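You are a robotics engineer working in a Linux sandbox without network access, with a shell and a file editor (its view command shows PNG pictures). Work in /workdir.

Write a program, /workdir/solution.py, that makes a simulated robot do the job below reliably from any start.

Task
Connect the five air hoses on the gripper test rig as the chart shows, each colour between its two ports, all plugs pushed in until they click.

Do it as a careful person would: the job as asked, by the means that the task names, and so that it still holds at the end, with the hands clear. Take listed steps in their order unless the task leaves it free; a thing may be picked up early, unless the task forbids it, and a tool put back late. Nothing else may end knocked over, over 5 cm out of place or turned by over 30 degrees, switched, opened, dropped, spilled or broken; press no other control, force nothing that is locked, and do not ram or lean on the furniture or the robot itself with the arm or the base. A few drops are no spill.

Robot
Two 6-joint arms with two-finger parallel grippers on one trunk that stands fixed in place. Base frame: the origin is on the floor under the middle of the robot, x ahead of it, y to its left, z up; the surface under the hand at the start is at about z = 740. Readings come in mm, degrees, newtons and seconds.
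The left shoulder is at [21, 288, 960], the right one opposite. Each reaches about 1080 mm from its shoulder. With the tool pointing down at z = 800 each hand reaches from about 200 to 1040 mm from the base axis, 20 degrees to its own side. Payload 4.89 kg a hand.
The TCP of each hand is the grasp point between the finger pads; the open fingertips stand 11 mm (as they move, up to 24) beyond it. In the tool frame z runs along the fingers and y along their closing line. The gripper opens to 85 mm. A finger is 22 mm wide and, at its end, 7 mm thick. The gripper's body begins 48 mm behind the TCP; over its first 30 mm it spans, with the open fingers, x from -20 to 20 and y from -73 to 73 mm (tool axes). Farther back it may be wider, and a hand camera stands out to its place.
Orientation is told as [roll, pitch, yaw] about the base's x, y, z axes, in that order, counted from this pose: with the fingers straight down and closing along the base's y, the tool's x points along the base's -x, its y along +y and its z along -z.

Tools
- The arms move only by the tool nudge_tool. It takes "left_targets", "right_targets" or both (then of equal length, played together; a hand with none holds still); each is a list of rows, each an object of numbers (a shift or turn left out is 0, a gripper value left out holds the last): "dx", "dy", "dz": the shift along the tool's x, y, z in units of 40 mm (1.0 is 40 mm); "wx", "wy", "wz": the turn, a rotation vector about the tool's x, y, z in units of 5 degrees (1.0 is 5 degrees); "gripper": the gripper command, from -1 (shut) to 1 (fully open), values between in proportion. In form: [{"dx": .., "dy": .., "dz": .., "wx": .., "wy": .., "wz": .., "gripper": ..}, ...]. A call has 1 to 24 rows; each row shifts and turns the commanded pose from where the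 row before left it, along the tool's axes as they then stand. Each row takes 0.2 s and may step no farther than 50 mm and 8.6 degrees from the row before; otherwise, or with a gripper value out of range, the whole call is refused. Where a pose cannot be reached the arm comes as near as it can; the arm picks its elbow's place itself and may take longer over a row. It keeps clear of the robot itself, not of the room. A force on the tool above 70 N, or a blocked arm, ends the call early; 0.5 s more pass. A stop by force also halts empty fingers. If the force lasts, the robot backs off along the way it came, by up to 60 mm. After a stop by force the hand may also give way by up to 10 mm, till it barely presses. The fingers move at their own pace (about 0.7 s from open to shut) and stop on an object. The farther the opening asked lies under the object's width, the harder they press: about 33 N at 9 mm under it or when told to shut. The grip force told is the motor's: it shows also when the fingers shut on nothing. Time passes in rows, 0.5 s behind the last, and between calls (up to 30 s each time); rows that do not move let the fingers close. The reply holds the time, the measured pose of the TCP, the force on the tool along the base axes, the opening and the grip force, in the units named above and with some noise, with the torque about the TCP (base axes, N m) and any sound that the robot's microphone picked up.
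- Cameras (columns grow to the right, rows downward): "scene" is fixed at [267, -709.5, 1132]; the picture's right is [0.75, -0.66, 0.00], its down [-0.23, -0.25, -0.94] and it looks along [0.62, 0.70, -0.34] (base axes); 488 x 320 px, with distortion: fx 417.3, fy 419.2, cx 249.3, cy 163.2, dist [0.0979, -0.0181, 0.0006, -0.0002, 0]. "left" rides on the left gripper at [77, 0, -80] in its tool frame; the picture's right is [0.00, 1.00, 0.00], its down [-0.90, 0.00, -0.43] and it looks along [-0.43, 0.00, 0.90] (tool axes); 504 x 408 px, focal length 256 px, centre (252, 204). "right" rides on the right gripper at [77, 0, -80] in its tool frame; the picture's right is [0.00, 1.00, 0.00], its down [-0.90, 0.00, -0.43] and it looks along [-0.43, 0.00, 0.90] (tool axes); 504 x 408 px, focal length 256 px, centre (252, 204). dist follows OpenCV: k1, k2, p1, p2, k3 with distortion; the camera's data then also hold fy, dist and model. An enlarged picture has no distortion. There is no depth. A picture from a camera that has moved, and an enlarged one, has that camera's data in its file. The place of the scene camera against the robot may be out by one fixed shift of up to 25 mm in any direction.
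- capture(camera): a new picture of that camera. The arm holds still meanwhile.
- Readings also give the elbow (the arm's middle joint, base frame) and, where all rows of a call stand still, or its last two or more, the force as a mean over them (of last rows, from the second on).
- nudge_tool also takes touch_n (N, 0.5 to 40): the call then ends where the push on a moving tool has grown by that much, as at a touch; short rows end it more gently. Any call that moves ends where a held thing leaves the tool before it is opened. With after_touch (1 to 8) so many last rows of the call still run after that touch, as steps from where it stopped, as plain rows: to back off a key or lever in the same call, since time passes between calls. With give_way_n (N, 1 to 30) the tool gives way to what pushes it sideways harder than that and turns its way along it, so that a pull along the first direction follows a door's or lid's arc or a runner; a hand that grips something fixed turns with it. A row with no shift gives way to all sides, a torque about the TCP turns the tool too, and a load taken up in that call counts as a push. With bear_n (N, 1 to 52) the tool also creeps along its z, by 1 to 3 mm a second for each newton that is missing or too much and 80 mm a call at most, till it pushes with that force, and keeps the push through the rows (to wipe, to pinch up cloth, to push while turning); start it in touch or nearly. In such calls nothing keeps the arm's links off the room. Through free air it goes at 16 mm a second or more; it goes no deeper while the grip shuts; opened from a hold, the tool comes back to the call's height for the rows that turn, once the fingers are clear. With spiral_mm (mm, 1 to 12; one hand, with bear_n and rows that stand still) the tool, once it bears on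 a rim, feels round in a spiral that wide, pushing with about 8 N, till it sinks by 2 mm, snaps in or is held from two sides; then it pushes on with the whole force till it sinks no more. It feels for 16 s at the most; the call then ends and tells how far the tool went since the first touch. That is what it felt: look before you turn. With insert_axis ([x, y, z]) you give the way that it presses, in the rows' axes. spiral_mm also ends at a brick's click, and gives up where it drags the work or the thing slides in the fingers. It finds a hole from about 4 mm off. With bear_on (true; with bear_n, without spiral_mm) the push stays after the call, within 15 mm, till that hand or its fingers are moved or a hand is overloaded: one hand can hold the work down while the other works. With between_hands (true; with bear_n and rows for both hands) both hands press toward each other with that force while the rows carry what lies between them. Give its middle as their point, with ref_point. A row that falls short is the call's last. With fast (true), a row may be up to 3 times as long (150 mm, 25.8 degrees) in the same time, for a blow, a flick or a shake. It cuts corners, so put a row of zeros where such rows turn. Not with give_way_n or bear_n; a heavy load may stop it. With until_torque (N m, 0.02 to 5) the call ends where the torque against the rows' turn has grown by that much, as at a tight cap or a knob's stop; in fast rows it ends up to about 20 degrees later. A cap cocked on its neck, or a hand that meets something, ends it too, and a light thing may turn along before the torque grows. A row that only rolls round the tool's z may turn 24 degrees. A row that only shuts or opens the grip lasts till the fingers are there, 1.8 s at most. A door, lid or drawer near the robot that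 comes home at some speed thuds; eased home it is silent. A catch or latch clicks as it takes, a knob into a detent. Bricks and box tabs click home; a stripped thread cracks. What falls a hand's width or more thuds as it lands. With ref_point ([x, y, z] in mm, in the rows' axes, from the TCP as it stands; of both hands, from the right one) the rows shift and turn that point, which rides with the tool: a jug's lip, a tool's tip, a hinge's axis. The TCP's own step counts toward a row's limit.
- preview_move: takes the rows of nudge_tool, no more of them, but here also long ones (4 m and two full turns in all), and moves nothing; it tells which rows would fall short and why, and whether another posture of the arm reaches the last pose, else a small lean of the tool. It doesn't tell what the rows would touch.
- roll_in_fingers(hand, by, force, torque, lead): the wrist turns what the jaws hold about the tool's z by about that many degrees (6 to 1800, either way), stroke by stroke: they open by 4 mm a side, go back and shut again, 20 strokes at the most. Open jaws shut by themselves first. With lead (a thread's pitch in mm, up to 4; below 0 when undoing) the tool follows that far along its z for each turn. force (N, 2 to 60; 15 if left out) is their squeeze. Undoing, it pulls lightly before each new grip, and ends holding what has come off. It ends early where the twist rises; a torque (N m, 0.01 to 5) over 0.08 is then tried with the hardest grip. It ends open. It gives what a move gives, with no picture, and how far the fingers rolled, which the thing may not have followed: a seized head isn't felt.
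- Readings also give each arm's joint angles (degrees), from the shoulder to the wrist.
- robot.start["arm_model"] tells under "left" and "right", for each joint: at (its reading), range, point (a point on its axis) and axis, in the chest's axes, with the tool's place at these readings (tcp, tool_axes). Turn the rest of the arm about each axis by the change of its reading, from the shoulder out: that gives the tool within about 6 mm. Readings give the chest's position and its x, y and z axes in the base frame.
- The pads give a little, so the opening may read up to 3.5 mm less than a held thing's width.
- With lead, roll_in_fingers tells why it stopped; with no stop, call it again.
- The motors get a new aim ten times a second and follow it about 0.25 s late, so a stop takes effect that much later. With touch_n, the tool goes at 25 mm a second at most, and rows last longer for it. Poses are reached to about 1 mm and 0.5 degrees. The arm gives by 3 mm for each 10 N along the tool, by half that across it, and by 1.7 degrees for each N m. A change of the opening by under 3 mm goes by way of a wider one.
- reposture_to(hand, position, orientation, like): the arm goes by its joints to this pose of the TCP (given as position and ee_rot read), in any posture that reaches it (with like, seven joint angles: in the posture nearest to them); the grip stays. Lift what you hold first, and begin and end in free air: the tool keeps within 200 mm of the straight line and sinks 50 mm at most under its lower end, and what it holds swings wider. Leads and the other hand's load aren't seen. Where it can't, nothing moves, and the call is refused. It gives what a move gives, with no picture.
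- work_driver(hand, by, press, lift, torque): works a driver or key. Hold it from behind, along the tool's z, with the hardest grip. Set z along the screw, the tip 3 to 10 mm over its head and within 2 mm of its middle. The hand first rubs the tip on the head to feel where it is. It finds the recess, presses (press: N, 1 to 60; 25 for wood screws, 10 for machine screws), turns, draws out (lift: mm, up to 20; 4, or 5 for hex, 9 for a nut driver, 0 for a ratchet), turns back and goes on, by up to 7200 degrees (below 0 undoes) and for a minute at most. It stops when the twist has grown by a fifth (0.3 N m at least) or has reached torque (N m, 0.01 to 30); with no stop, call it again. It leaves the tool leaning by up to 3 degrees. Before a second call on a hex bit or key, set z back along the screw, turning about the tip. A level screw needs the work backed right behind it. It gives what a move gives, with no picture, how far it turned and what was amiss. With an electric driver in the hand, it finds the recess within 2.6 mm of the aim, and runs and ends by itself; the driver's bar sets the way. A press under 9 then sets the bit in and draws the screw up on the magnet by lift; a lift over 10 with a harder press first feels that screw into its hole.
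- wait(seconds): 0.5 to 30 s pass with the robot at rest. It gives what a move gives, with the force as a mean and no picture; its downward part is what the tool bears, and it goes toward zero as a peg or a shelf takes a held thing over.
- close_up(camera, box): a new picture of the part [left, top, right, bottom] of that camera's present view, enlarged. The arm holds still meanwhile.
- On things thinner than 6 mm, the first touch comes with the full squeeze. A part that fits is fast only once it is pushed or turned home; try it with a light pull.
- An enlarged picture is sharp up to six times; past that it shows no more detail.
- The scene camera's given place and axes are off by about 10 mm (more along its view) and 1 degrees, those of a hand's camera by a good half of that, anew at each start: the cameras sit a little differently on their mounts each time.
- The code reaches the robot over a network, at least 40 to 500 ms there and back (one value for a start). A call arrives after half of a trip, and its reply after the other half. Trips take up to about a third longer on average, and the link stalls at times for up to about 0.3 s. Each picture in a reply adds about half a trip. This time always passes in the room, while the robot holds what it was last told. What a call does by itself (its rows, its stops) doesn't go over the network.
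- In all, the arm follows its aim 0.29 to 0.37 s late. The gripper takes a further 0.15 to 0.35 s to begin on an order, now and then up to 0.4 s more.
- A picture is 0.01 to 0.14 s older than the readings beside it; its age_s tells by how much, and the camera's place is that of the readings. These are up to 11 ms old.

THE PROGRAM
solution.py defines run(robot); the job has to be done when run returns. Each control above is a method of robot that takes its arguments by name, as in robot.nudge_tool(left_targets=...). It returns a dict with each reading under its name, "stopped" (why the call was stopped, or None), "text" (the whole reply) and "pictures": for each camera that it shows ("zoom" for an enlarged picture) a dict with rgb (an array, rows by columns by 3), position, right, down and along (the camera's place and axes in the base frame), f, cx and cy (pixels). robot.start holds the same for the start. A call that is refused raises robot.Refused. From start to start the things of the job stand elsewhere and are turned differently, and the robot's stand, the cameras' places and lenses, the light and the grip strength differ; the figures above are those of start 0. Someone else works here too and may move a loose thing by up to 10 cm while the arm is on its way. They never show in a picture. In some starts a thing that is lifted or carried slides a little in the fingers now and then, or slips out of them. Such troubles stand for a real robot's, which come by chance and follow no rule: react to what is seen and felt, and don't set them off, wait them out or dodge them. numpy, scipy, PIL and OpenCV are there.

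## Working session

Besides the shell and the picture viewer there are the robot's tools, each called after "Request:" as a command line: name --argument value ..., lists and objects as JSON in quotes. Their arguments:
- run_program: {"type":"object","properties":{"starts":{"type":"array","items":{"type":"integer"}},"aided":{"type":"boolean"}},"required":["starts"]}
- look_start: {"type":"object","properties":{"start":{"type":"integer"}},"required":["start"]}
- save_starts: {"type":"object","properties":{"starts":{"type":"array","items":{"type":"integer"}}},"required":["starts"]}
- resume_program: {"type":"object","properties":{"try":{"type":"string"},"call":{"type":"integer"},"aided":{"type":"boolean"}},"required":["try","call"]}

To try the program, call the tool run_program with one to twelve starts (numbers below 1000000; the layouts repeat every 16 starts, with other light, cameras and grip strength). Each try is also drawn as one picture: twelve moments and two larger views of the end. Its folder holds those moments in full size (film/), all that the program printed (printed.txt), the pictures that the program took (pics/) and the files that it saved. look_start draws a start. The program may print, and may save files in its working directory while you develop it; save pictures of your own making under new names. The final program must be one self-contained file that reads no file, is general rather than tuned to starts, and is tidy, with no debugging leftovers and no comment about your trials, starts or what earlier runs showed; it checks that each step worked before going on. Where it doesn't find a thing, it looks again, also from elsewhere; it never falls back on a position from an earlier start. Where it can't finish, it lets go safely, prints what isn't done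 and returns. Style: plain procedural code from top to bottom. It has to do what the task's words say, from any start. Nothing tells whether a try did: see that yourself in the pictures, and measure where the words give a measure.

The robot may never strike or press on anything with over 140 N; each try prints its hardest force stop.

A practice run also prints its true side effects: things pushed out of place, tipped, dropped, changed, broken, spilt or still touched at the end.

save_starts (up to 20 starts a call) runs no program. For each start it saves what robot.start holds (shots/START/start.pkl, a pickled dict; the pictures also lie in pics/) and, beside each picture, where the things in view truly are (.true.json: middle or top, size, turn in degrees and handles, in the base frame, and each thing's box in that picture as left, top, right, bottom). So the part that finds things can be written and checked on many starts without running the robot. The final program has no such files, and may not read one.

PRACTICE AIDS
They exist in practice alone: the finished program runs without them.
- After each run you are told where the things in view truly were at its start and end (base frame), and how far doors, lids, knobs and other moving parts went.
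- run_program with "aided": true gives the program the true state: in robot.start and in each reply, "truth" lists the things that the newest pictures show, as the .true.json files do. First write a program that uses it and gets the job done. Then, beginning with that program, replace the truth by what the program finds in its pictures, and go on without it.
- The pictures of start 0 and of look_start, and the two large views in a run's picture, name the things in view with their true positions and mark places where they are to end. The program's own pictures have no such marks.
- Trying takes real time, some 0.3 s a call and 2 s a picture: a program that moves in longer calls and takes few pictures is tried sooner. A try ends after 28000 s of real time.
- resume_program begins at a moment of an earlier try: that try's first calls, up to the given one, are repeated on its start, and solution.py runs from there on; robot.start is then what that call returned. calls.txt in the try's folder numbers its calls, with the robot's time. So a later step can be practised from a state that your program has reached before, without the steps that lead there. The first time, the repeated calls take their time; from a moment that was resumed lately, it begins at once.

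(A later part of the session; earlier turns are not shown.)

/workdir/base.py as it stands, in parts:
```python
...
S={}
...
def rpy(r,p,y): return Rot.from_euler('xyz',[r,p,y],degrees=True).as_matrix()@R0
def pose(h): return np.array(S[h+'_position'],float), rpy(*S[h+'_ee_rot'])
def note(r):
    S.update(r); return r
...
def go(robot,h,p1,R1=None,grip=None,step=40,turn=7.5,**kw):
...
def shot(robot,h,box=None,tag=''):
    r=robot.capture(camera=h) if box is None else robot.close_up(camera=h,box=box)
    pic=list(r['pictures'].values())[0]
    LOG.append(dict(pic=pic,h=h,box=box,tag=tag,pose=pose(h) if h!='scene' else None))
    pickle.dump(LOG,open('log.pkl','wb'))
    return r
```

```bash
cd /workdir; ls -R runs/003_start0; cut -c1-400 runs/003_start0/printed.txt; cat runs/003_start0/calls.txt | cut -c1-200; cat > m.py <<'E'
import sys,cv2,numpy as np
def mont(ims,out,cols=3):
    H=max(i.shape[0] for i in ims);W=max(i.shape[1] for i in ims)
    ims=[cv2.copyMakeBorder(i,0,H-i.shape[0],0,W-i.shape[1],cv2.BORDER_CONSTANT) for i in ims]
    while len(ims)%cols: ims.append(ims[0]*0)
    cv2.imwrite(out,np.vstack([np.hstack(ims[i:i+cols]) for i in range(0,len(ims),cols)]))
if __name__=='__main__':
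    ims=[]
    for f in sys.argv[2:]:
        im=cv2.imread(f); cv2.putText(im,f.split('/')[-1][:-4],(5,15),0,0.5,(0,0,255),1); ims.append(im)
    mont(ims,'v/m.png',int(sys.argv[1]))
E
python3 m.py 3 runs/003_start0/pics/0*[1-9]_*.png runs/003_start0/pics/010*.png
```

```text
runs/003_start0:
calls.txt
film
film.png
log.pkl
pics
printed.txt
solution.py

runs/003_start0/film:
00_0s.png
01_0s.png
02_5s.png
03_5s.png
04_5s.png
05_5s.png
06_10s.png
07_10s.png
08_10s.png
09_10s.png
10_15s.png
11_15s.png

runs/003_start0/pics:
000_left.json
000_left.png
000_right.json
000_right.png
000_scene.json
000_scene.png
003_right.json
003_right.png
004_zoom.json
004_zoom.png
005_zoom.json
005_zoom.png
007_zoom.json
007_zoom.png
009_zoom.json
009_zoom.png
012_right.json
012_right.png
013_zoom.json
013_zoom.png
015_right.json
015_right.png
016_zoom.json
016_zoom.png
017_zoom.json
017_zoom.png
[{'name': 'blue air hose', 'centre': [887.0, 130.0, 743.0], 'corners': [[752.0, 128.0, 748.0], [1022.0, 132.0, 748.0], [1022.0, 132.0, 748.0], [752.0, 128.0, 748.0]], 'top_z': 748.0}, {'name': 'blue hose plug', 'centre': [729.0, 128.0, 748.0], 'size': [15.0, 18.0, 51.0], 'yaw': 133.0, 'tilt': 90, 'foot_top_z': [740.0, 755.0]}, {'name': 'blue hose plug', 'centre': [1045.0, 133.0, 748.0], 'size': [1
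go left [ 560  300 1050] -> [558.7, 298.9, 1048.9] [-0.2, 0.0, 0.0] [-0.1, -0.2, -0.1] 85.3 1.7 []
t: 1.7
left_position: [558.7, 298.9, 1048.9]
left_ee_rot: [-0.2, 0.0, 0.0]
left_wrist_force: [-0.1, -0.2, -0.1]
left_ft_torque: [0.0, -0.01, 0.03]
left_opening: 85.3
left_finger_force: 0.0
left_joint angles: [-1.6, 2.0, 0.0, 101.9, 103.9, 89.8, -1.6]
left_elbow: [72.0, 412.1, 1385.9]
right_position: [582.9, -420.8, 1068.3]
right_ee_rot: [0.0, 0.0, 0.0]
right_wrist_force: [-0.5, -0.1, -0.2]
right_ft_torque: [0.0, -0.01, -0.02]
right_opening: 85.2
right_finger_force: 0.0
right_joint angles: [-14.9, 2.8, 0.0, 98.1, 100.9, 90.0, -14.9]
right_elbow: [82.7, -417.9, 1386.5]
left joints allow a turn about the tool's z of: [170.0, -170.0]
chest position: [-0.0, 0.3, 959.8]
chest axes: [[1.0, 0.0, 0.0], [0.0, 1.0, 0.0001], [0.0, -0.0001, 1.0]]
go right [ 680 -100  900] -> [680.0, -99.9, 900.9] [-0.2, -24.5, -0.2] [0.0, 0.5, 1.1] 85.2 4.5 []
taken dict_keys(['stopped', 'text', 'taken', 'truth', 'pictures'])
[{'name': 'blue air hose', 'centre': [887.0, 130.0, 743.0], 'corners': [[752.0, 128.0, 748.0], [1022.0, 132.0, 748.0], [1022.0, 132.0, 748.0], [752.0, 128.0, 748.0]], 'top_z': 748.0}, {'name': 'blue hose plug', 'centre': [729.0, 128.0, 748.0], 'size': [15.0, 18.0, 51.0], 'yaw': 133.0, 'tilt': 90, 'foot_top_z': [740.0, 755.0]}, {'name': 'blue hose plug', 'centre': [1045.0, 133.0, 748.0], 'size': [1
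2.00 times; it has an f, cx and cy of its own {'position': array([576.3, -99.9, 941. ]), 'right': array([ 3.4e-03,  1.0e+00, -8.0e-04]), 'down': array([ 0.6412, -0.0016,  0.7675]), 'along': array([ 0.7675, -0.0031, -0.6412]), 'f': 511.1, 'cx': 504.0, 'cy': 208.0, 'age_s': 0.019} (408, 504, 3)
go right [ 680 -100 1000] -> [678.2, -100.3, 1000.3] [0.6, -45.4, -0.1] [0.4, 0.2, 0.1] 85.2 6.8 []
go right [ 711 -209  800] -> [711.8, -210.5, 799.4] [0.0, -0.2, -82.8] [0.3, -0.4, -0.4] 85.2 10.5 []
go right [ 711 -209  800] -> [710.9, -208.6, 800.2] [-0.2, -15.0, 0.1] [-0.5, -0.2, -0.1] 85.2 14.1 []
1 1.7 s nudge_tool
2 4.5 s nudge_tool
3 4.7 s capture
4 4.9 s close_up
5 5.1 s close_up
6 5.4 s close_up
7 6.8 s nudge_tool
8 7.0 s close_up
9 10.5 s nudge_tool
10 10.6 s capture
11 10.8 s close_up
12 14.1 s nudge_tool
13 14.3 s capture
14 14.5 s close_up
15 14.8 s close_up[ WARN:0@0.092] global loadsave.cpp:275 findDecoder imread_('runs/003_start0/pics/010*.png'): can't open/read file: check file path/integrity
Traceback (most recent call last):
  File "/workdir/m.py", line 11, in <module>
    mont(ims,'v/m.png',int(sys.argv[1]))
    ~~~~^^^^^^^^^^^^^^^^^^^^^^^^^^^^^^^^
  File "/workdir/m.py", line 3, in mont
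    H=max(i.shape[0] for i in ims);W=max(i.shape[1] for i in ims)
  File "/workdir/m.py", line 3, in <genexpr>
    H=max(i.shape[0] for i in ims);W=max(i.shape[1] for i in ims)
          ^^^^^^^
AttributeError: 'NoneType' object has no attribute 'shape'
```

View /workdir/v/m.png

```text
The path /workdir/v/m.png does not exist. Please provide a valid path.
```

```bash
cd /workdir; python3 m.py 3 $(ls runs/003_start0/pics/*.png | grep -v 000_ | grep -v 015)
```

```text
(no output)
```

View /workdir/v/m.png

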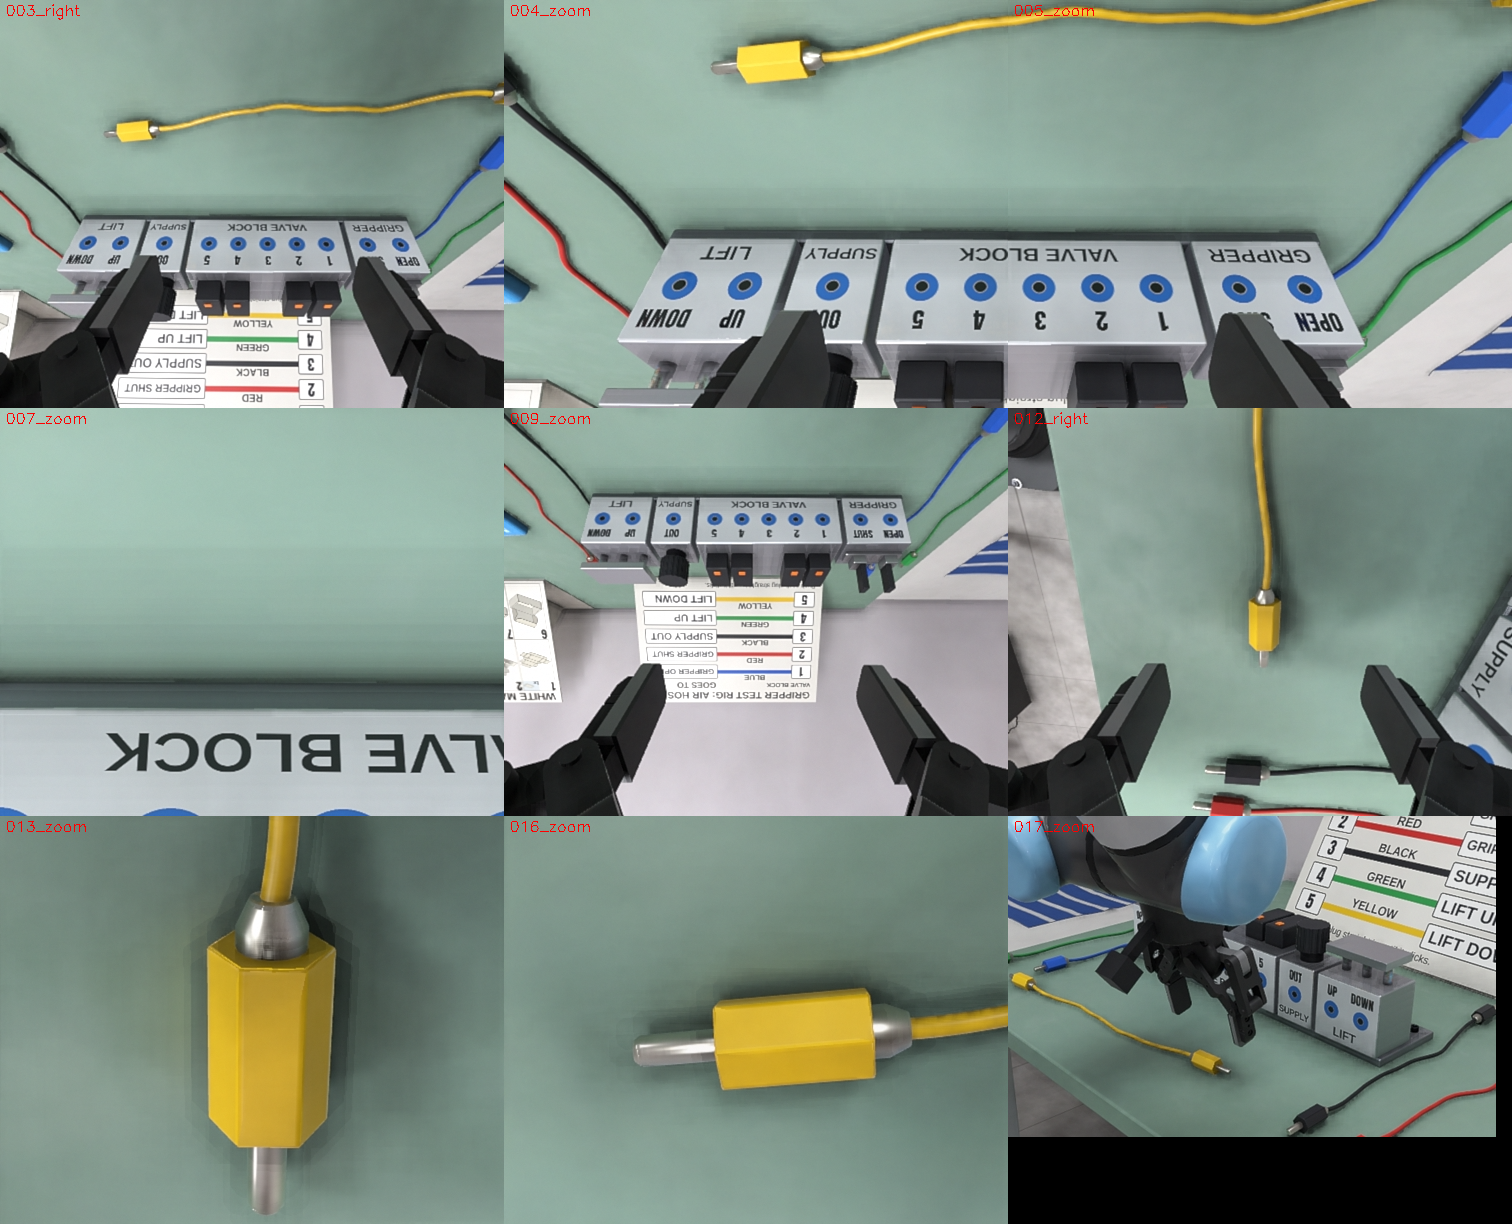

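```bash
cd /workdir; cat base.py > solution.py; cat >> solution.py <<'E'
def run(robot):
    note(robot.start)
    t=time.time()
    r=go(robot,'left',[560,330,1050],rpy(0,0,0))
    for h,park in (('right',[560,-450,1050]),('left',[560,330,1050])):
        for p,o in [([680,-100,960],(0,-35,0)),([740,-100,830],(0,-35,0)),([740,-220,850],(0,-30,30)),([740,20,850],(0,-30,-30)),([760,-100,860],(25,-30,0)),([760,-100,860],(-25,-30,0)),([770,-220,800],(0,-25,0)),([770,20,800],(0,-25,0))]:
            go(robot,h,p,rpy(*o))
            note(robot.wait(seconds=0.5)); print('  ',S[h+'_position'],S[h+'_ee_rot'],S[h+'_joint angles'])
            shot(robot,h)
        go(robot,h,[680,-100,960],rpy(0,0,0))
        go(robot,h,park,rpy(0,0,0))
    print(time.time()-t)
E
```

```text
(no output)
```

Request:
run_program --starts '[0,16,32]'

```text
start 0: the program ran to its end; ended at 69 s after 53 calls; force stops 0; side effects: none; picture: runs/004_start0/film.png
truly, at the start (base frame, mm): blue air hose middle [887.0, 130.0, 743.0]; blue hose plug middle [729.0, 128.0, 748.0], turned 133.0 degrees; blue hose plug middle [1045.0, 133.0, 748.0], turned 109.0 degrees; red air hose middle [857.0, -404.0, 743.0]; red hose plug middle [699.0, -393.0, 748.0], turned 107.0 degrees; red hose plug middle [1016.0, -414.0, 748.0], turned 111.0 degrees; black air hose middle [866.0, -335.0, 743.0]; black hose plug middle [708.0, -340.0, 748.0], turned 117.0 degrees; black hose plug middle [1025.0, -330.0, 748.0], turned 109.0 degrees; green air hose middle [839.0, 191.0, 743.0]; green hose plug middle [680.0, 192.0, 748.0], turned 115.0 degrees; green hose plug middle [997.0, 190.0, 748.0], turned 107.0 degrees; yellow air hose middle [692.0, -51.0, 743.0]; yellow hose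 plug middle [673.0, 106.0, 748.0], turned 21.0 degrees; yellow hose plug middle [711.0, -209.0, 748.0], turned 48.0 degrees; vial case middle [732.0, -485.0, 749.0], turned -4.0 degrees
truly, at the end (base frame, mm): blue air hose middle [887.0, 130.0, 743.0]; blue hose plug middle [729.0, 128.0, 748.0], turned 133.0 degrees; red air hose middle [857.0, -404.0, 743.0]; red hose plug middle [699.0, -393.0, 748.0], turned 107.0 degrees; red hose plug middle [1016.0, -414.0, 748.0], turned 111.0 degrees; black air hose middle [866.0, -335.0, 743.0]; black hose plug middle [708.0, -340.0, 748.0], turned 117.0 degrees; black hose plug middle [1025.0, -330.0, 748.0], turned 109.0 degrees; green air hose middle [839.0, 191.0, 743.0]; green hose plug middle [680.0, 192.0, 748.0], turned 115.0 degrees; yellow air hose middle [692.0, -51.0, 743.0]; yellow hose plug middle [673.0, 106.0, 748.0], turned 21.0 degrees; yellow hose plug middle [711.0, -209.0, 748.0], turned 48.0 degrees; vial case middle [732.0, -485.0, 749.0], turned -4.0 degrees; white mailer left inner wall middle [772.0, -602.0, 741.0], turned to 0.0 degrees (shut 90.0, open 0.0); white mailer left front ear middle [690.0, -676.0, 741.0], turned to -0.0 degrees (shut 90.0, open 0.0)
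truly, parts that move: white mailer left inner wall turns from 90 (shut) to 0 (open) degrees: 0 at the start, 0 to 0 on the way, 0 at the end; white mailer left front ear turns from 90 (shut) to 0 (open) degrees: -0 at the start, -0 to -0 on the way, -0 at the end
 98.7, 171.0, 69.5, 7.6]
go right [ 760 -100  860] -> [760.0, -99.6, 861.1] [-25.0, -30.0, -0.1] [1.1, 0.4, -0.2] 85.2 21.7 []
   [759.7, -99.9, 860.4] [-25.0, -30.0, -0.1] [25.0, 45.6, 0.0, 81.2, 143.2, 125.1, 26.6]
go right [ 770 -220  800] -> [769.7, -220.7, 798.4] [-0.1, -24.9, 0.3] [0.3, 0.9, 0.1] 85.2 24.7 []
   [770.0, -220.9, 798.3] [-0.1, -24.8, 0.2] [6.1, 41.8, 0.0, 98.3, 164.8, 92.6, 5.3]
go right [770  20 800] -> [768.4, 20.9, 800.8] [0.2, -25.0, 0.0] [-0.7, 0.1, -0.4] 85.2 28.3 []
   [768.5, 20.5, 801.0] [0.3, -25.0, 0.1] [25.6, 52.0, 0.0, 75.9, 150.8, 100.2, 23.4]
go right [ 680 -100  960] -> [680.2, -101.3, 961.3] [0.1, -0.2, -0.2] [0.0, 0.5, 0.1] 85.2 31.9 []
go right [ 560 -450 1050] -> [561.4, -447.2, 1050.6] [0.2, -0.2, -0.2] [-1.0, 0.5, 0.2] 85.2 34.6 []
go left [ 680 -100  960] -> [680.5, -97.6, 961.8] [0.1, -35.0, -0.2] [0.9, 0.2, -0.1] 85.3 37.8 []
   [680.5, -97.5, 961.8] [-0.1, -35.1, -0.2] [36.1, 37.9, 0.0, 80.3, 147.9, 109.7, 30.6]
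go left [ 740 -100  830] -> [738.7, -101.3, 829.2] [0.0, -34.9, 0.3] [0.1, 0.0, 0.6] 85.3 40.8 []
   [738.8, -100.9, 829.0] [0.0, -34.9, 0.3] [33.7, 53.2, 0.0, 74.1, 157.3, 108.7, 28.9]
go left [ 740 -220  850] -> [740.9, -219.5, 849.3] [0.0, -30.1, 30.0] [-0.2, 0.2, -0.1] 85.3 44.2 []
   [741.2, -219.1, 849.5] [0.0, -30.1, 30.0] [42.0, 73.6, 0.0, 22.0, 105.8, 118.5, 69.4]
go left [740  20 850] -> [739.5, 20.3, 850.5] [-0.2, -30.1, -30.1] [-0.1, 0.1, -0.8] 85.3 48.2 []
   [739.5, 20.4, 850.4] [-0.2, -29.9, -29.9] [18.9, 41.3, 0.0, 91.8, 162.6, 84.3, -9.6]
go left [ 760 -100  860] -> [761.8, -102.0, 859.9] [25.2, -30.4, -0.1] [0.5, -0.5, -0.3] 85.3 51.9 []
   [761.9, -101.8, 859.8] [25.1, -30.3, -0.1] [37.6, 62.6, 0.0, 45.3, 115.4, 128.0, 41.9]
go left [ 760 -100  860] -> [759.2, -99.2, 860.3] [-24.7, -29.9, -0.2] [0.1, -0.2, 0.5] 85.3 55.4 []
   [759.4, -99.2, 859.8] [-24.8, -29.7, -0.2] [24.6, 49.6, 0.0, 78.9, 165.0, 78.7, 21.4]
go left [ 770 -220  800] -> [770.7, -221.4, 800.1] [0.0, -25.2, 0.0] [-0.2, 0.0, -0.3] 85.3 58.4 []
   [770.6, -221.5, 800.3] [0.0, -25.3, 0.1] [37.9, 71.6, 0.0, 34.7, 126.7, 105.2, 35.2]
go left [770  20 800] -> [768.9, 21.9, 798.8] [-0.5, -24.9, 0.1] [0.1, -0.6, -1.4] 85.3 62.0 []
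   [768.8, 21.5, 798.5] [-0.3, -24.8, 0.0] [22.6, 49.7, 0.0, 81.0, 154.0, 99.0, 20.7]
go left [ 680 -100  960] -> [679.5, -98.9, 961.3] [0.3, -0.5, 0.0] [-0.1, 0.1, 0.1] 85.3 65.4 []
go left [ 560  330 1050] -> [561.7, 326.6, 1048.8] [-0.3, 0.1, 0.0] [0.1, -0.2, 0.0] 85.3 68.6 []
81.38167786598206

start 16: the program ran to its end; ended at 73 s after 53 calls; force stops 0; side effects: none; picture: runs/004_start16/film.png
truly, at the start (base frame, mm): blue air hose middle [887.0, 130.0, 743.0]; blue hose plug middle [729.0, 127.0, 748.0], turned 133.0 degrees; blue hose plug middle [1046.0, 132.0, 748.0], turned 109.0 degrees; red air hose middle [857.0, -404.0, 743.0]; red hose plug middle [699.0, -394.0, 748.0], turned 107.0 degrees; red hose plug middle [1015.0, -414.0, 748.0], turned 111.0 degrees; black air hose middle [866.0, -335.0, 743.0]; black hose plug middle [708.0, -340.0, 748.0], turned 117.0 degrees; black hose plug middle [1025.0, -330.0, 748.0], turned 109.0 degrees; green air hose middle [839.0, 191.0, 743.0]; green hose plug middle [680.0, 192.0, 748.0], turned 115.0 degrees; green hose plug middle [997.0, 190.0, 748.0], turned 107.0 degrees; yellow air hose middle [692.0, -52.0, 743.0]; yellow hose plug middle [673.0, 106.0, 748.0], turned 21.0 degrees; yellow hose plug middle [711.0, -209.0, 748.0], turned 48.0 degrees; vial case middle [732.0, -486.0, 749.0], turned -4.0 degrees
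truly, at the end (base frame, mm): blue air hose middle [887.0, 130.0, 743.0]; blue hose plug middle [729.0, 127.0, 748.0], turned 133.0 degrees; blue hose plug middle [1046.0, 132.0, 748.0], turned 109.0 degrees; red air hose middle [857.0, -404.0, 743.0]; red hose plug middle [699.0, -394.0, 748.0], turned 107.0 degrees; red hose plug middle [1015.0, -414.0, 748.0], turned 111.0 degrees; black air hose middle [866.0, -335.0, 743.0]; black hose plug middle [708.0, -340.0, 748.0], turned 117.0 degrees; black hose plug middle [1025.0, -330.0, 748.0], turned 109.0 degrees; green air hose middle [839.0, 191.0, 743.0]; green hose plug middle [680.0, 192.0, 748.0], turned 115.0 degrees; green hose plug middle [997.0, 190.0, 748.0], turned 107.0 degrees; yellow air hose middle [692.0, -52.0, 743.0]; yellow hose plug middle [673.0, 106.0, 748.0], turned 21.0 degrees; yellow hose plug middle [711.0, -209.0, 748.0], turned 48.0 degrees; vial case middle [732.0, -486.0, 749.0], turned -4.0 degrees
, 99.0, 171.4, 69.0, 7.9]
go right [ 760 -100  860] -> [761.9, -99.2, 860.5] [-25.2, -30.2, 0.2] [0.0, -0.4, 0.5] 85.3 21.6 []
   [761.9, -99.4, 860.1] [-25.3, -30.2, 0.2] [25.0, 45.9, 0.0, 80.9, 143.5, 125.3, 26.4]
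go right [ 770 -220  800] -> [770.4, -219.3, 800.3] [0.0, -25.2, -0.1] [0.9, -0.2, 0.1] 85.3 24.7 []
   [770.6, -219.5, 800.2] [0.0, -25.2, -0.1] [6.2, 41.8, 0.0, 98.2, 165.1, 92.7, 5.7]
go right [770  20 800] -> [768.4, 18.4, 800.4] [-0.2, -24.8, 0.1] [0.7, 0.4, 0.7] 85.3 29.1 []
   [768.3, 18.4, 800.3] [-0.2, -24.8, 0.1] [25.6, 52.0, 0.0, 75.8, 150.3, 100.6, 23.4]
go right [ 680 -100  960] -> [682.4, -99.3, 958.8] [0.2, 0.1, 0.0] [1.0, -0.4, -0.6] 85.3 33.8 []
go right [ 560 -450 1050] -> [559.8, -450.9, 1049.2] [0.4, 0.0, 0.0] [-0.1, -0.3, 0.4] 85.3 36.7 []
go left [ 680 -100  960] -> [681.9, -97.4, 963.2] [0.1, -35.2, 0.0] [-0.3, 1.4, -0.5] 85.1 40.8 []
   [681.9, -97.4, 963.2] [0.1, -35.2, 0.0] [36.1, 38.0, 0.0, 79.9, 147.5, 109.9, 30.8]
go left [ 740 -100  830] -> [738.6, -101.0, 826.8] [-0.1, -34.9, 0.1] [-0.2, -0.5, -0.7] 85.1 44.1 []
   [739.0, -100.7, 827.2] [-0.2, -34.8, 0.2] [33.6, 53.3, 0.0, 74.2, 157.6, 108.3, 28.8]
go left [ 740 -220  850] -> [738.2, -220.7, 852.0] [0.1, -30.1, 29.9] [1.2, 0.1, -0.3] 85.1 47.4 []
   [738.0, -220.2, 852.4] [0.1, -30.1, 29.8] [42.2, 73.2, 0.0, 22.5, 105.7, 118.5, 69.5]
go left [740  20 850] -> [740.1, 18.9, 847.7] [0.1, -30.1, -29.8] [0.5, -0.7, -0.9] 85.1 52.2 []
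   [740.1, 18.9, 847.7] [0.1, -30.1, -29.8] [19.1, 41.8, 0.0, 91.6, 163.1, 84.8, -9.2]
go left [ 760 -100  860] -> [761.1, -100.7, 860.8] [25.2, -29.9, -0.3] [1.3, -0.1, 0.7] 85.1 55.9 []
   [761.0, -100.7, 860.7] [25.1, -29.9, -0.4] [37.5, 62.2, 0.0, 45.8, 115.5, 127.7, 41.4]
go left [ 760 -100  860] -> [759.9, -100.0, 859.9] [-25.2, -30.1, 0.4] [-0.5, 0.3, 0.4] 85.1 59.5 []
   [759.6, -100.0, 859.4] [-25.3, -30.1, 0.4] [24.6, 49.8, 0.0, 79.1, 166.0, 78.7, 21.9]
go left [ 770 -220  800] -> [770.5, -219.8, 800.3] [0.0, -24.9, -0.1] [0.7, -1.0, -0.3] 85.1 62.9 []
   [770.6, -219.8, 800.3] [0.0, -24.9, -0.1] [37.7, 71.3, 0.0, 35.1, 126.7, 104.8, 34.9]
go left [770  20 800] -> [769.1, 20.3, 800.0] [-0.2, -25.0, -0.1] [0.0, 0.0, 0.4] 85.1 66.4 []
   [769.2, 20.2, 799.8] [0.0, -24.9, -0.1] [22.7, 49.8, 0.0, 80.7, 153.7, 99.3, 20.7]
go left [ 680 -100  960] -> [678.9, -99.7, 958.9] [0.3, -0.2, 0.0] [-0.7, 0.7, -0.3] 85.1 70.1 []
go left [ 560  330 1050] -> [560.0, 329.1, 1049.7] [-0.2, 0.2, -0.1] [0.0, -0.5, 0.2] 85.1 73.3 []
87.06599688529968

start 32: the program ran to its end; ended at 68 s after 53 calls; force stops 0; side effects: none; picture: runs/004_start32/film.png
truly, at the start (base frame, mm): blue air hose middle [887.0, 130.0, 743.0]; blue hose plug middle [729.0, 128.0, 748.0], turned 133.0 degrees; blue hose plug middle [1045.0, 133.0, 748.0], turned 109.0 degrees; red air hose middle [857.0, -404.0, 743.0]; red hose plug middle [699.0, -393.0, 748.0], turned 107.0 degrees; red hose plug middle [1016.0, -414.0, 748.0], turned 111.0 degrees; black air hose middle [866.0, -335.0, 743.0]; black hose plug middle [708.0, -340.0, 748.0], turned 117.0 degrees; black hose plug middle [1025.0, -330.0, 748.0], turned 109.0 degrees; green air hose middle [839.0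, 191.0, 743.0]; green hose plug middle [680.0, 192.0, 748.0], turned 115.0 degrees; green hose plug middle [997.0, 190.0, 748.0], turned 107.0 degrees; yellow air hose middle [692.0, -51.0, 743.0]; yellow hose plug middle [673.0, 106.0, 748.0], turned 21.0 degrees; yellow hose plug middle [711.0, -209.0, 748.0], turned 48.0 degrees; vial case middle [732.0, -485.0, 749.0], turned -4.0 degrees
truly, at the end (base frame, mm): blue air hose middle [887.0, 130.0, 743.0]; blue hose plug middle [729.0, 128.0, 748.0], turned 133.0 degrees; blue hose plug middle [1045.0, 133.0, 748.0], turned 109.0 degrees; red air hose middle [857.0, -404.0, 743.0]; red hose plug middle [699.0, -393.0, 748.0], turned 107.0 degrees; red hose plug middle [1016.0, -414.0, 748.0], turned 111.0 degrees; black air hose middle [866.0, -335.0, 743.0]; black hose plug middle [708.0, -340.0, 748.0], turned 117.0 degrees; black hose plug middle [1025.0, -330.0, 748.0], turned 109.0 degrees; green air hose middle [839.0, 191.0, 743.0]; green hose plug middle [680.0, 192.0, 748.0], turned 115.0 degrees; green hose plug middle [997.0, 190.0, 748.0], turned 107.0 degrees; yellow air hose middle [692.0, -51.0, 743.0]; yellow hose plug middle [673.0, 106.0, 748.0], turned 21.0 degrees; yellow hose plug middle [711.0, -209.0, 748.0], turned 48.0 degrees; vial case middle [732.0, -485.0, 749.0], turned -4.0 degrees
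truly, parts that move: white mailer left inner wall turns from 90 (shut) to 0 (open) degrees: 0 at the start, 0 to 0 on the way, 0 at the end; white mailer left front ear turns from 90 (shut) to 0 (open) degrees: -0 at the start, -0 to -0 on the way, -0 at the end
9, 39.3, 0.0, 99.2, 171.7, 69.1, 7.6]
go right [ 760 -100  860] -> [760.9, -99.5, 858.7] [-25.2, -29.9, 0.0] [0.5, -0.1, 0.6] 85.0 21.3 []
   [760.8, -99.7, 858.5] [-25.3, -29.9, 0.0] [25.0, 46.0, 0.0, 80.9, 143.1, 125.3, 26.6]
go right [ 770 -220  800] -> [770.8, -221.7, 798.9] [0.1, -25.0, 0.0] [-0.6, -0.1, 0.3] 85.0 24.4 []
   [771.0, -221.8, 798.9] [0.1, -24.9, 0.0] [5.9, 41.8, 0.0, 98.2, 164.8, 92.4, 5.4]
go right [770  20 800] -> [768.3, 19.0, 801.6] [0.0, -24.9, 0.0] [-0.1, 0.2, 0.9] 85.0 28.0 []
   [768.2, 18.9, 801.6] [0.1, -24.9, 0.0] [25.6, 51.8, 0.0, 76.0, 150.6, 100.4, 23.4]
go right [ 680 -100  960] -> [678.8, -96.9, 959.5] [0.2, -0.5, 0.1] [0.5, 0.2, 0.1] 85.0 31.4 []
go right [ 560 -450 1050] -> [559.3, -451.5, 1053.1] [-0.1, 0.1, 0.2] [0.0, 0.1, -0.5] 85.0 34.4 []
go left [ 680 -100  960] -> [683.4, -97.0, 960.8] [0.0, -34.9, 0.1] [0.6, -0.2, 0.0] 85.1 37.7 []
   [683.4, -96.8, 960.7] [-0.1, -35.0, 0.1] [35.9, 38.2, 0.0, 80.0, 147.7, 109.7, 30.8]
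go left [ 740 -100  830] -> [739.5, -102.5, 831.0] [-0.1, -35.0, 0.1] [0.0, -0.5, -1.2] 85.1 40.7 []
   [739.4, -102.5, 830.7] [-0.1, -35.0, 0.1] [33.7, 53.2, 0.0, 73.9, 157.3, 108.6, 28.8]
go left [ 740 -220  850] -> [736.7, -219.7, 850.5] [0.0, -30.1, 29.9] [0.4, 0.2, -0.2] 85.1 43.9 []
   [736.8, -219.8, 850.7] [-0.1, -30.1, 29.9] [42.2, 72.7, 0.0, 23.8, 106.6, 118.5, 69.6]
go left [740  20 850] -> [740.7, 19.2, 849.2] [0.2, -29.9, -29.9] [-0.6, -0.4, -0.8] 85.1 47.8 []
   [740.7, 19.2, 849.0] [0.2, -29.9, -29.9] [19.1, 41.7, 0.0, 91.4, 162.7, 84.8, -9.4]
go left [ 760 -100  860] -> [760.4, -99.5, 860.6] [24.8, -29.8, -0.2] [0.7, 0.0, -0.3] 85.1 51.5 []
   [760.6, -99.5, 860.7] [24.8, -29.9, -0.2] [37.4, 61.9, 0.0, 46.4, 116.0, 127.4, 41.3]
go left [ 760 -100  860] -> [758.6, -99.3, 860.6] [-24.9, -30.1, 0.0] [1.1, 0.0, -0.8] 85.1 55.2 []
   [758.6, -99.3, 860.5] [-25.0, -30.0, 0.0] [24.6, 49.5, 0.0, 79.2, 165.6, 78.7, 21.5]
go left [ 770 -220  800] -> [770.6, -220.0, 798.4] [0.0, -24.8, 0.1] [0.3, -1.3, -0.1] 85.1 58.2 []
   [770.9, -219.7, 798.2] [-0.1, -24.9, 0.2] [37.7, 71.6, 0.0, 34.9, 126.7, 104.9, 35.2]
go left [770  20 800] -> [769.8, 19.0, 802.2] [0.0, -25.0, 0.0] [0.5, 0.3, -0.6] 85.1 61.6 []
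   [770.2, 19.0, 802.2] [0.2, -25.0, 0.0] [22.8, 49.8, 0.0, 80.3, 153.2, 99.6, 20.9]
go left [ 680 -100  960] -> [679.3, -99.2, 961.3] [0.0, -0.4, 0.0] [1.0, 0.0, 0.3] 85.1 65.0 []
go left [ 560  330 1050] -> [560.1, 330.4, 1049.5] [-0.3, 0.1, 0.0] [0.4, 0.1, -0.2] 85.1 68.3 []
82.52277326583862
```

```bash
cd /workdir; cat > ba.py <<'E'
import pickle,sys,numpy as np,cv2
from scipy.optimize import least_squares
from scipy.spatial.transform import Rotation as Rot
from m import mont
def rings(pic):
    im=cv2.GaussianBlur(pic['rgb'].astype(np.float32),(0,0),0.6)
    b=(im[...,2]-im[...,0])/(im[...,2]+im[...,0]+20)
    U=4
    b=cv2.resize(b,None,fx=U,fy=U,interpolation=cv2.INTER_CUBIC)
    cs,_=cv2.findContours((b>0.22).astype(np.uint8),cv2.RETR_EXTERNAL,cv2.CHAIN_APPROX_NONE)
    out=[]
    for c in cs:
        if len(c)<60: continue
        (x,y),(a,bb),t=cv2.fitEllipse(c)
        A=cv2.contourArea(c)
        q=(c[:,0]-[x,y])@np.array([[np.cos(np.radians(t)),-np.sin(np.radians(t))],[np.sin(np.radians(t)),np.cos(np.radians(t))]])/[a/2,bb/2]
        if np.std(np.hypot(*q.T))>0.04: continue
        out.append(((c[:,0]+0.5)/U,np.array([x+.5,y+.5])/U))
    return out
def rays(pic,uv):
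    return np.c_[(uv[:,0]-pic['cx'])/pic['f'],(uv[:,1]-pic['cy'])/pic['f'],np.ones(len(uv))]
for run in sys.argv[1:]:
  L=pickle.load(open(run+'/log.pkl','rb'))
  for h in ('right','left'):
    obs=[]
    Y0=np.array([146,110,64,32,0,-32,-64,-112,-160,-196.])
    for e in L:
        if e['h']!=h: continue
        pic=e['pic'];Rc=np.c_[pic['right'],pic['down'],pic['along']]
        p,R=e['pose']
        #print(np.round(R.T@(pic['position']-p),2),np.round(Rot.from_matrix(R.T@Rc).as_euler('xyz',degrees=True),2))
        for c,m in rings(pic):
            d=Rc@rays(pic,m[None])[0]; P=pic['position']+d*(848-pic['position'][0])/d[0]
            k=np.argmin(abs(Y0-84-P[1]))
            if e is L[0] or e is L[8]: pass#print(P.round(0),k)
            obs.append((pic,Rc,c[::max(1,len(c)//24)],k))
    def res(x):
        out=[]
        o=x[:3];yaw=x[3];n=np.array([np.cos(yaw),np.sin(yaw),0]);t=np.array([-n[1],n[0],0])
        Y=np.insert(x[11:20],4,0)
        for pic,Rc,c,k in obs:
            r=rays(pic,c); r[:,:2]*=(1+x[20]+x[21]*(r[:,:2]**2).sum(1))[:,None]
            d=r@(Rc@Rot.from_rotvec(x[7:10]).as_matrix()).T; C=pic['position']+Rc@x[4:7]
            s=((o-C)@n)/(d@n); P=C+d*s[:,None]
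            out.append((np.linalg.norm(P-o-t*Y[k],axis=1)-x[10])*pic['f']/s)
        return np.concatenate(out)
    x0=np.r_[848,-84,785,0,np.zeros(6),9,np.delete(Y0,4),0,0]
    r=least_squares(res,x0,loss='soft_l1',x_scale='jac')
    x=r.x;np.set_printoptions(suppress=True,precision=2,linewidth=200)
    print(h,len(obs),'rms',np.std(r.fun).round(2),'o',x[:3],np.degrees(x[3]).round(2),'cam',x[4:7],np.degrees(x[7:10]),'r',x[10].round(2),'\n   Y',x[11:20],x[20:]*100)
E
python3 ba.py runs/004_start{0,16,32}; python3 m.py 3 $(ls runs/004_start16/pics/*.png | grep -v 000_ | head -6)
```

```text
right 55 rms 6.32 o [838.03 -84.77 783.6 ] -0.15 cam [-3.42  0.7  -4.4 ] [-0.    0.28 -0.37] r 9.37 
   Y [ 153.54  115.8    67.27   34.11  -34.1   -68.12 -119.83 -171.51 -190.86] [-3.31 -2.62]
left 54 rms 5.32 o [838.01 -84.66 785.16] -0.03 cam [ 3.14  2.87 -5.53] [ 0.45 -0.22 -0.09] r 9.27 
   Y [ 153.79  115.92   67.95   34.07  -33.77  -67.62 -119.67 -170.78 -191.46] [-1.91 -1.61]
right 56 rms 5.22 o [837.81 -85.06 784.54] 0.0 cam [-0.18  0.79 -1.76] [-0.03  0.32  0.87] r 9.45 
   Y [ 153.76  115.85   67.39   34.02  -34.02  -68.15 -119.83 -171.32 -191.68] [-2.59 -2.28]
left 54 rms 3.82 o [836.95 -85.01 784.11] 0.14 cam [-0.91 -0.59 -5.19] [ 0.78  0.37 -0.28] r 8.79 
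   Y [ 154.02  116.13   68.01   34.06  -34.    -68.11 -120.2  -171.22 -208.48] [ 0.05 -0.54]
right 55 rms 7.21 o [839.23 -83.48 784.89] -0.05 cam [-3.    0.21  1.74] [ 0.16 -0.1  -0.15] r 9.0 
   Y [ 153.07  115.75   67.5    33.51  -34.07  -68.12 -120.   -171.   -208.45] [-1.1  -1.18]
left 55 rms 5.65 o [837.56 -85.33 784.16] 0.06 cam [-1.78 -0.96 -2.13] [0.25 0.16 0.25] r 9.34 
   Y [ 153.92  115.99   67.91   33.97  -34.02  -68.12 -119.94 -171.03 -206.51] [-1.13 -0.88]
```

View /workdir/v/m.png

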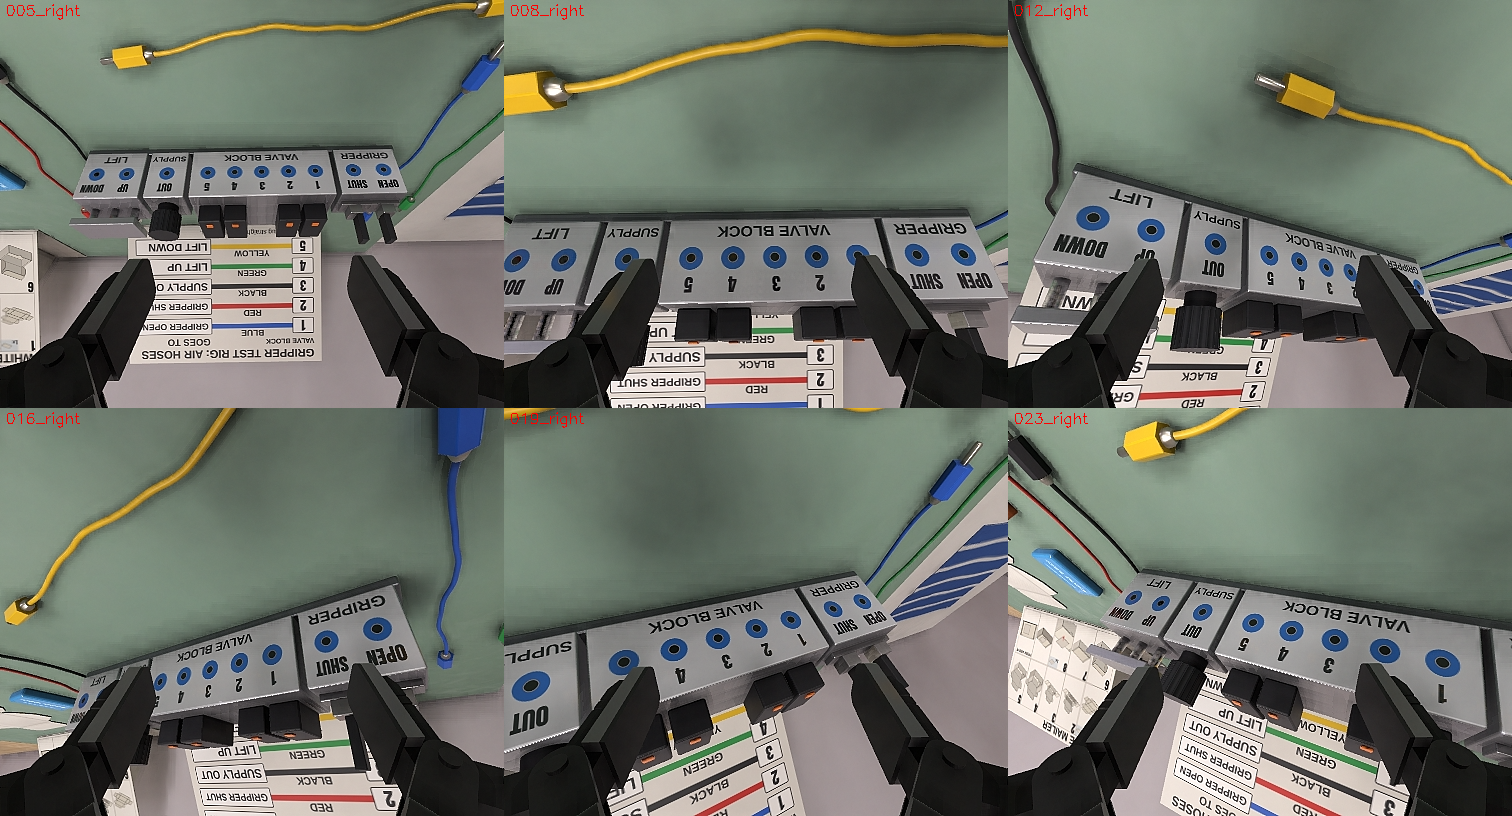

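```bash
cd /workdir; sed -i 's/Y0=np.array(.*/Y0=np.array([154,116,68,34,0,-34,-68,-120,-171,-209.])/; s/848/838/g' ba.py; sed -i 's/            obs.append((pic/            if abs(P[2]-785)<12: obs.append((pic/' ba.py; python3 ba.py runs/004_start{0,16,32}; sed 's/#print(np.round/print(np.round/' ba.py > ba2.py; python3 ba2.py runs/004_start0 | head -8
```

```text
right 55 rms 0.23 o [836.57 -85.54 784.06] 0.02 cam [-3.04  0.37  3.9 ] [-0.05  0.02 -0.4 ] r 9.14 
   Y [ 154.07  116.04   68.02   34.01  -34.03  -67.95 -119.99 -171.06 -209.1 ] [ 0.22 -0.01]
left 54 rms 0.23 o [836.91 -84.27 784.94] -0.02 cam [ 3.47  1.99 -0.75] [ 0.41 -0.21 -0.09] r 9.12 
   Y [ 153.99  116.03   68.05   34.03  -33.86  -67.93 -119.85 -170.79 -208.82] [0.1  0.02]
right 56 rms 0.25 o [836.62 -85.43 784.37] -0.01 cam [0.8  0.23 4.93] [-0.02  0.03  0.94] r 9.28 
   Y [ 153.96  115.99   67.95   34.02  -34.03  -68.11 -119.98 -170.99 -209.16] [0.2  0.03]
left 54 rms 0.35 o [836.75 -84.65 784.46] 0.0 cam [-0.17 -0.51 -3.93] [ 0.75  0.3  -0.21] r 8.77 
   Y [ 154.14  116.19   68.07   34.08  -33.97  -68.03 -120.17 -171.18 -209.17] [0.58 0.02]
right 55 rms 0.32 o [837.45 -84.58 784.74] 0.02 cam [-3.36 -0.78  4.48] [ 0.15 -0.28 -0.13] r 8.88 
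   Y [ 153.97  115.98   68.02   33.93  -33.97  -68.04 -120.   -171.05 -209.1 ] [ 0.19 -0.03]
left 55 rms 0.19 o [837.19 -85.08 784.32] -0.03 cam [-1.06 -1.02  0.8 ] [0.24 0.07 0.3 ] r 9.29 
   Y [ 154.09  116.08   68.     33.99  -33.99  -68.04 -119.96 -171.   -209.05] [0.12 0.  ]
[ 77.75  -0.24 -79.34] [-2.551e+01 -5.000e-02  9.000e+01]
[ 77.96  -0.34 -79.74] [-2.549e+01 -4.000e-02  8.999e+01]
[ 77.96  -0.09 -79.5 ] [-2.546e+01 -8.000e-02  9.006e+01]
[ 77.61  -0.36 -79.58] [-2.551e+01 -7.000e-02  9.007e+01]
[ 77.81  -0.42 -79.67] [-2.545e+01 -4.000e-02  9.004e+01]
[ 77.62   0.1  -79.57] [-2.544e+01 -4.000e-02  8.999e+01]
[ 77.93  -0.28 -79.3 ] [-2.552e+01 -5.000e-02  8.999e+01]
[ 77.82  -0.   -79.43] [-2.553e+01 -3.000e-02  9.008e+01]
```

```bash
cd /workdir; cat >> base.py <<'E'
_F=open('out.txt','w')
def print(*a):
    _F.write(' '.join(str(x) for x in a)+'\n');_F.flush()
def extra(r):
    return [l for l in r['text'].split('\n') if not l.startswith(('left_','right_','chest','t:','left j','right j'))]
def st(h,r):
    print('   ',S[h+'_position'],S[h+'_ee_rot'],'F',S[h+'_wrist_force'],S[h+'_ft_torque'],S[h+'_opening'],S[h+'_finger_force'],extra(r))
def grip(robot,h,mm,n=1):
    r=note(robot.nudge_tool(**{h+'_targets':[dict(gripper=mm/42.5-1)]+[dict(dx=0)]*n})); st(h,r)
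def tcp_for(c,R):
    return np.array(c,float)-R[:,2]*19
E
cat base.py > solution.py; cat >> solution.py <<'E'
def run(robot):
    note(robot.start)
    h='right'
    go(robot,'left',[560,330,1050],rpy(0,0,0))
    R=rpy(0,-10,-83); c=np.array([710.5,-204.5,747.7])
    go(robot,h,tcp_for(c,R)+[0,0,40],R,grip=32)
    go(robot,h,tcp_for(c,R)+[0,0,10],R)
    shot(robot,h)
    r=go(robot,h,tcp_for(c,R)-[0,0,5],R,step=2,touch_n=4); st(h,r)
    r=go(robot,h,pose(h)[0]+[0,0,3],R); st(h,r)
    shot(robot,h,[168,170,336,306])
    grip(robot,h,0,2)
    shot(robot,h,[168,170,336,306])
    go(robot,h,tcp_for(c,R)+[0,0,40],R)
    r=shot(robot,h,[168,170,336,306])
    R=rpy(0,-10,0); c=np.array([837-40,-294,784.5])
    go(robot,h,tcp_for(c,R)-[20,0,0],R)
    go(robot,h,tcp_for(c,R),R)
    go(robot,h,tcp_for(c,R),R)
    r=shot(robot,h); print([t for t in r['truth'] if 'yellow' in t['name']])
    shot(robot,h,[168,170,336,306])
    go(robot,'left',[740,-100,900],rpy(0,-30,-80))
    go(robot,'left',[770,-150,830],rpy(0,-45,-80))
    shot(robot,'left')
    shot(robot,'left',[189,130,378,283])
    shot(robot,'scene',[150,80,400,260])
E
```

```text
(no output)
```

Request:
run_program --starts '[0]' --aided true

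```text
start 0: the program ran to its end; ended at 24 s after 21 calls; force stops 0; side effects: yellow hose b is still touched; picture: runs/005_start0/film.png
truly, at the start (base frame, mm): blue air hose middle [887.0, 130.0, 743.0]; blue hose plug middle [729.0, 128.0, 748.0], turned 133.0 degrees; blue hose plug middle [1045.0, 133.0, 748.0], turned 109.0 degrees; red air hose middle [857.0, -404.0, 743.0]; red hose plug middle [699.0, -393.0, 748.0], turned 107.0 degrees; red hose plug middle [1016.0, -414.0, 748.0], turned 111.0 degrees; black air hose middle [866.0, -335.0, 743.0]; black hose plug middle [708.0, -340.0, 748.0], turned 117.0 degrees; black hose plug middle [1025.0, -330.0, 748.0], turned 109.0 degrees; green air hose middle [839.0, 191.0, 743.0]; green hose plug middle [680.0, 192.0, 748.0], turned 115.0 degrees; green hose plug middle [997.0, 190.0, 748.0], turned 107.0 degrees; yellow air hose middle [692.0, -51.0, 743.0]; yellow hose plug middle [673.0, 106.0, 748.0], turned 21.0 degrees; yellow hose plug middle [711.0, -209.0, 748.0], turned 48.0 degrees; vial case middle [732.0, -485.0, 749.0], turned -4.0 degrees
truly, at the end (base frame, mm): blue air hose middle [887.0, 130.0, 743.0]; blue hose plug middle [729.0, 128.0, 748.0], turned 133.0 degrees; red air hose middle [857.0, -404.0, 743.0]; red hose plug middle [699.0, -393.0, 748.0], turned 107.0 degrees; red hose plug middle [1016.0, -414.0, 748.0], turned 111.0 degrees; black air hose middle [866.0, -335.0, 743.0]; black hose plug middle [708.0, -340.0, 748.0], turned 117.0 degrees; black hose plug middle [1025.0, -330.0, 748.0], turned 109.0 degrees; green air hose middle [839.0, 191.0, 743.0]; green hose plug middle [680.0, 192.0, 748.0], turned 115.0 degrees; yellow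 air hose middle [703.0, -202.0, 757.0]; yellow hose plug middle [674.0, -51.0, 748.0], turned 9.0 degrees; yellow hose plug middle [801.0, -295.0, 782.0], turned -90.0 degrees; vial case middle [732.0, -485.0, 749.0], turned -4.0 degrees; cool block middle [872.0, -490.0, 748.0], turned 4.0 degrees; white mailer left inner wall middle [772.0, -602.0, 741.0], turned to 0.0 degrees (shut 90.0, open 0.0)
truly, parts that move: white mailer left inner wall turns from 90 (shut) to 0 (open) degrees: 0 at the start, 0 to 0 on the way, 0 at the end
```

```bash
cd /workdir; d=$(ls -d runs/* | tail -1); cat $d/out.txt; python3 m.py 3 $(ls $d/pics/*.png | grep -v 000_)
```

```text
go left [ 560  330 1050] -> [559.0, 328.7, 1048.5] [-0.2, 0.0, 0.0] [-0.1, -0.2, -0.3] 85.3 1.7 []
go right [ 710.1 -201.2  806.4] -> [708.7, -200.6, 807.5] [-0.2, -9.9, -83.0] [-0.2, 0.6, 0.6] 31.8 4.9 []
go right [ 710.1 -201.2  776.4] -> [710.8, -201.4, 776.2] [0.3, -10.2, -83.0] [-0.7, 0.9, 0.0] 32.2 5.9 []
STOP stopped in row 8 (right hand): the force on the tool changed by as much as was asked; the commanded pose now lies on the row's line, as far along as the tool got
go right [ 710.1 -201.2  761.4] -> [710.4, -201.6, 764.9] [-0.1, -9.8, -82.9] [-0.7, 0.3, 0.8] 31.8 8.4 []
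    [710.4, -201.6, 764.9] [-0.1, -9.8, -82.9] F [-0.7, 0.3, 0.8] [0.0, 0.02, -0.02] 31.8 0.1 ["stopped in row 8 (right hand): the force on the tool changed by as much as was asked; the commanded pose now lies on the row's line, as far along as the tool got"]
go right [ 710.4 -201.6  767.9] -> [710.9, -200.9, 767.6] [0.2, -10.1, -83.0] [0.0, 0.2, 0.3] 32.1 9.4 []
    [710.9, -200.9, 767.6] [0.2, -10.1, -83.0] F [0.0, 0.2, 0.3] [-0.01, -0.03, 0.0] 32.1 0.0 []
    [711.0, -201.3, 770.1] [0.2, -10.2, -83.0] F [-1.6, -0.3, 5.0] [0.01, 0.08, 0.01] 17.2 33.1 []
go right [ 710.1 -201.2  806.4] -> [709.0, -201.2, 804.3] [-0.1, -9.8, -83.0] [-0.3, 0.2, 0.5] 16.7 12.8 []
go right [ 773.7 -294.   803.2] -> [774.3, -293.8, 803.6] [0.1, -10.1, -0.3] [0.8, -0.2, -0.2] 16.7 16.2 []
go right [ 793.7 -294.   803.2] -> [793.5, -294.0, 801.4] [0.1, -10.0, 0.1] [0.6, 0.5, -0.2] 16.7 17.1 []
go right [ 793.7 -294.   803.2] -> [793.7, -294.8, 803.6] [-0.3, -9.7, 0.2] [1.1, 0.1, 0.2] 16.7 18.1 []
[{'name': 'yellow air hose', 'centre': [703.0, -202.0, 756.0], 'corners': [[741.0, -285.0, 774.0], [777.0, -295.0, 782.0], [674.0, -75.0, 748.0], [674.0, -75.0, 748.0]], 'top_z': 782.0}, {'name': 'yellow hose plug', 'centre': [674.0, -51.0, 748.0], 'size': [15.0, 18.0, 51.0], 'yaw': 2.0, 'tilt': 90, 'foot_top_z': [740.0, 755.0]}, {'name': 'yellow hose plug', 'centre': [801.0, -295.0, 782.0], 'size': [15.0, 18.0, 51.0], 'yaw': -90.0, 'tilt': 90, 'foot_top_z': [772.0, 791.0]}]
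go left [ 740 -100  900] -> [740.0, -98.7, 901.0] [-0.4, -29.9, -79.9] [-0.4, -0.8, 0.4] 85.3 22.0 []
go left [ 770 -150  830] -> [771.5, -148.7, 827.9] [0.5, -45.1, -80.2] [0.3, 0.3, -0.1] 85.3 23.5 []
```

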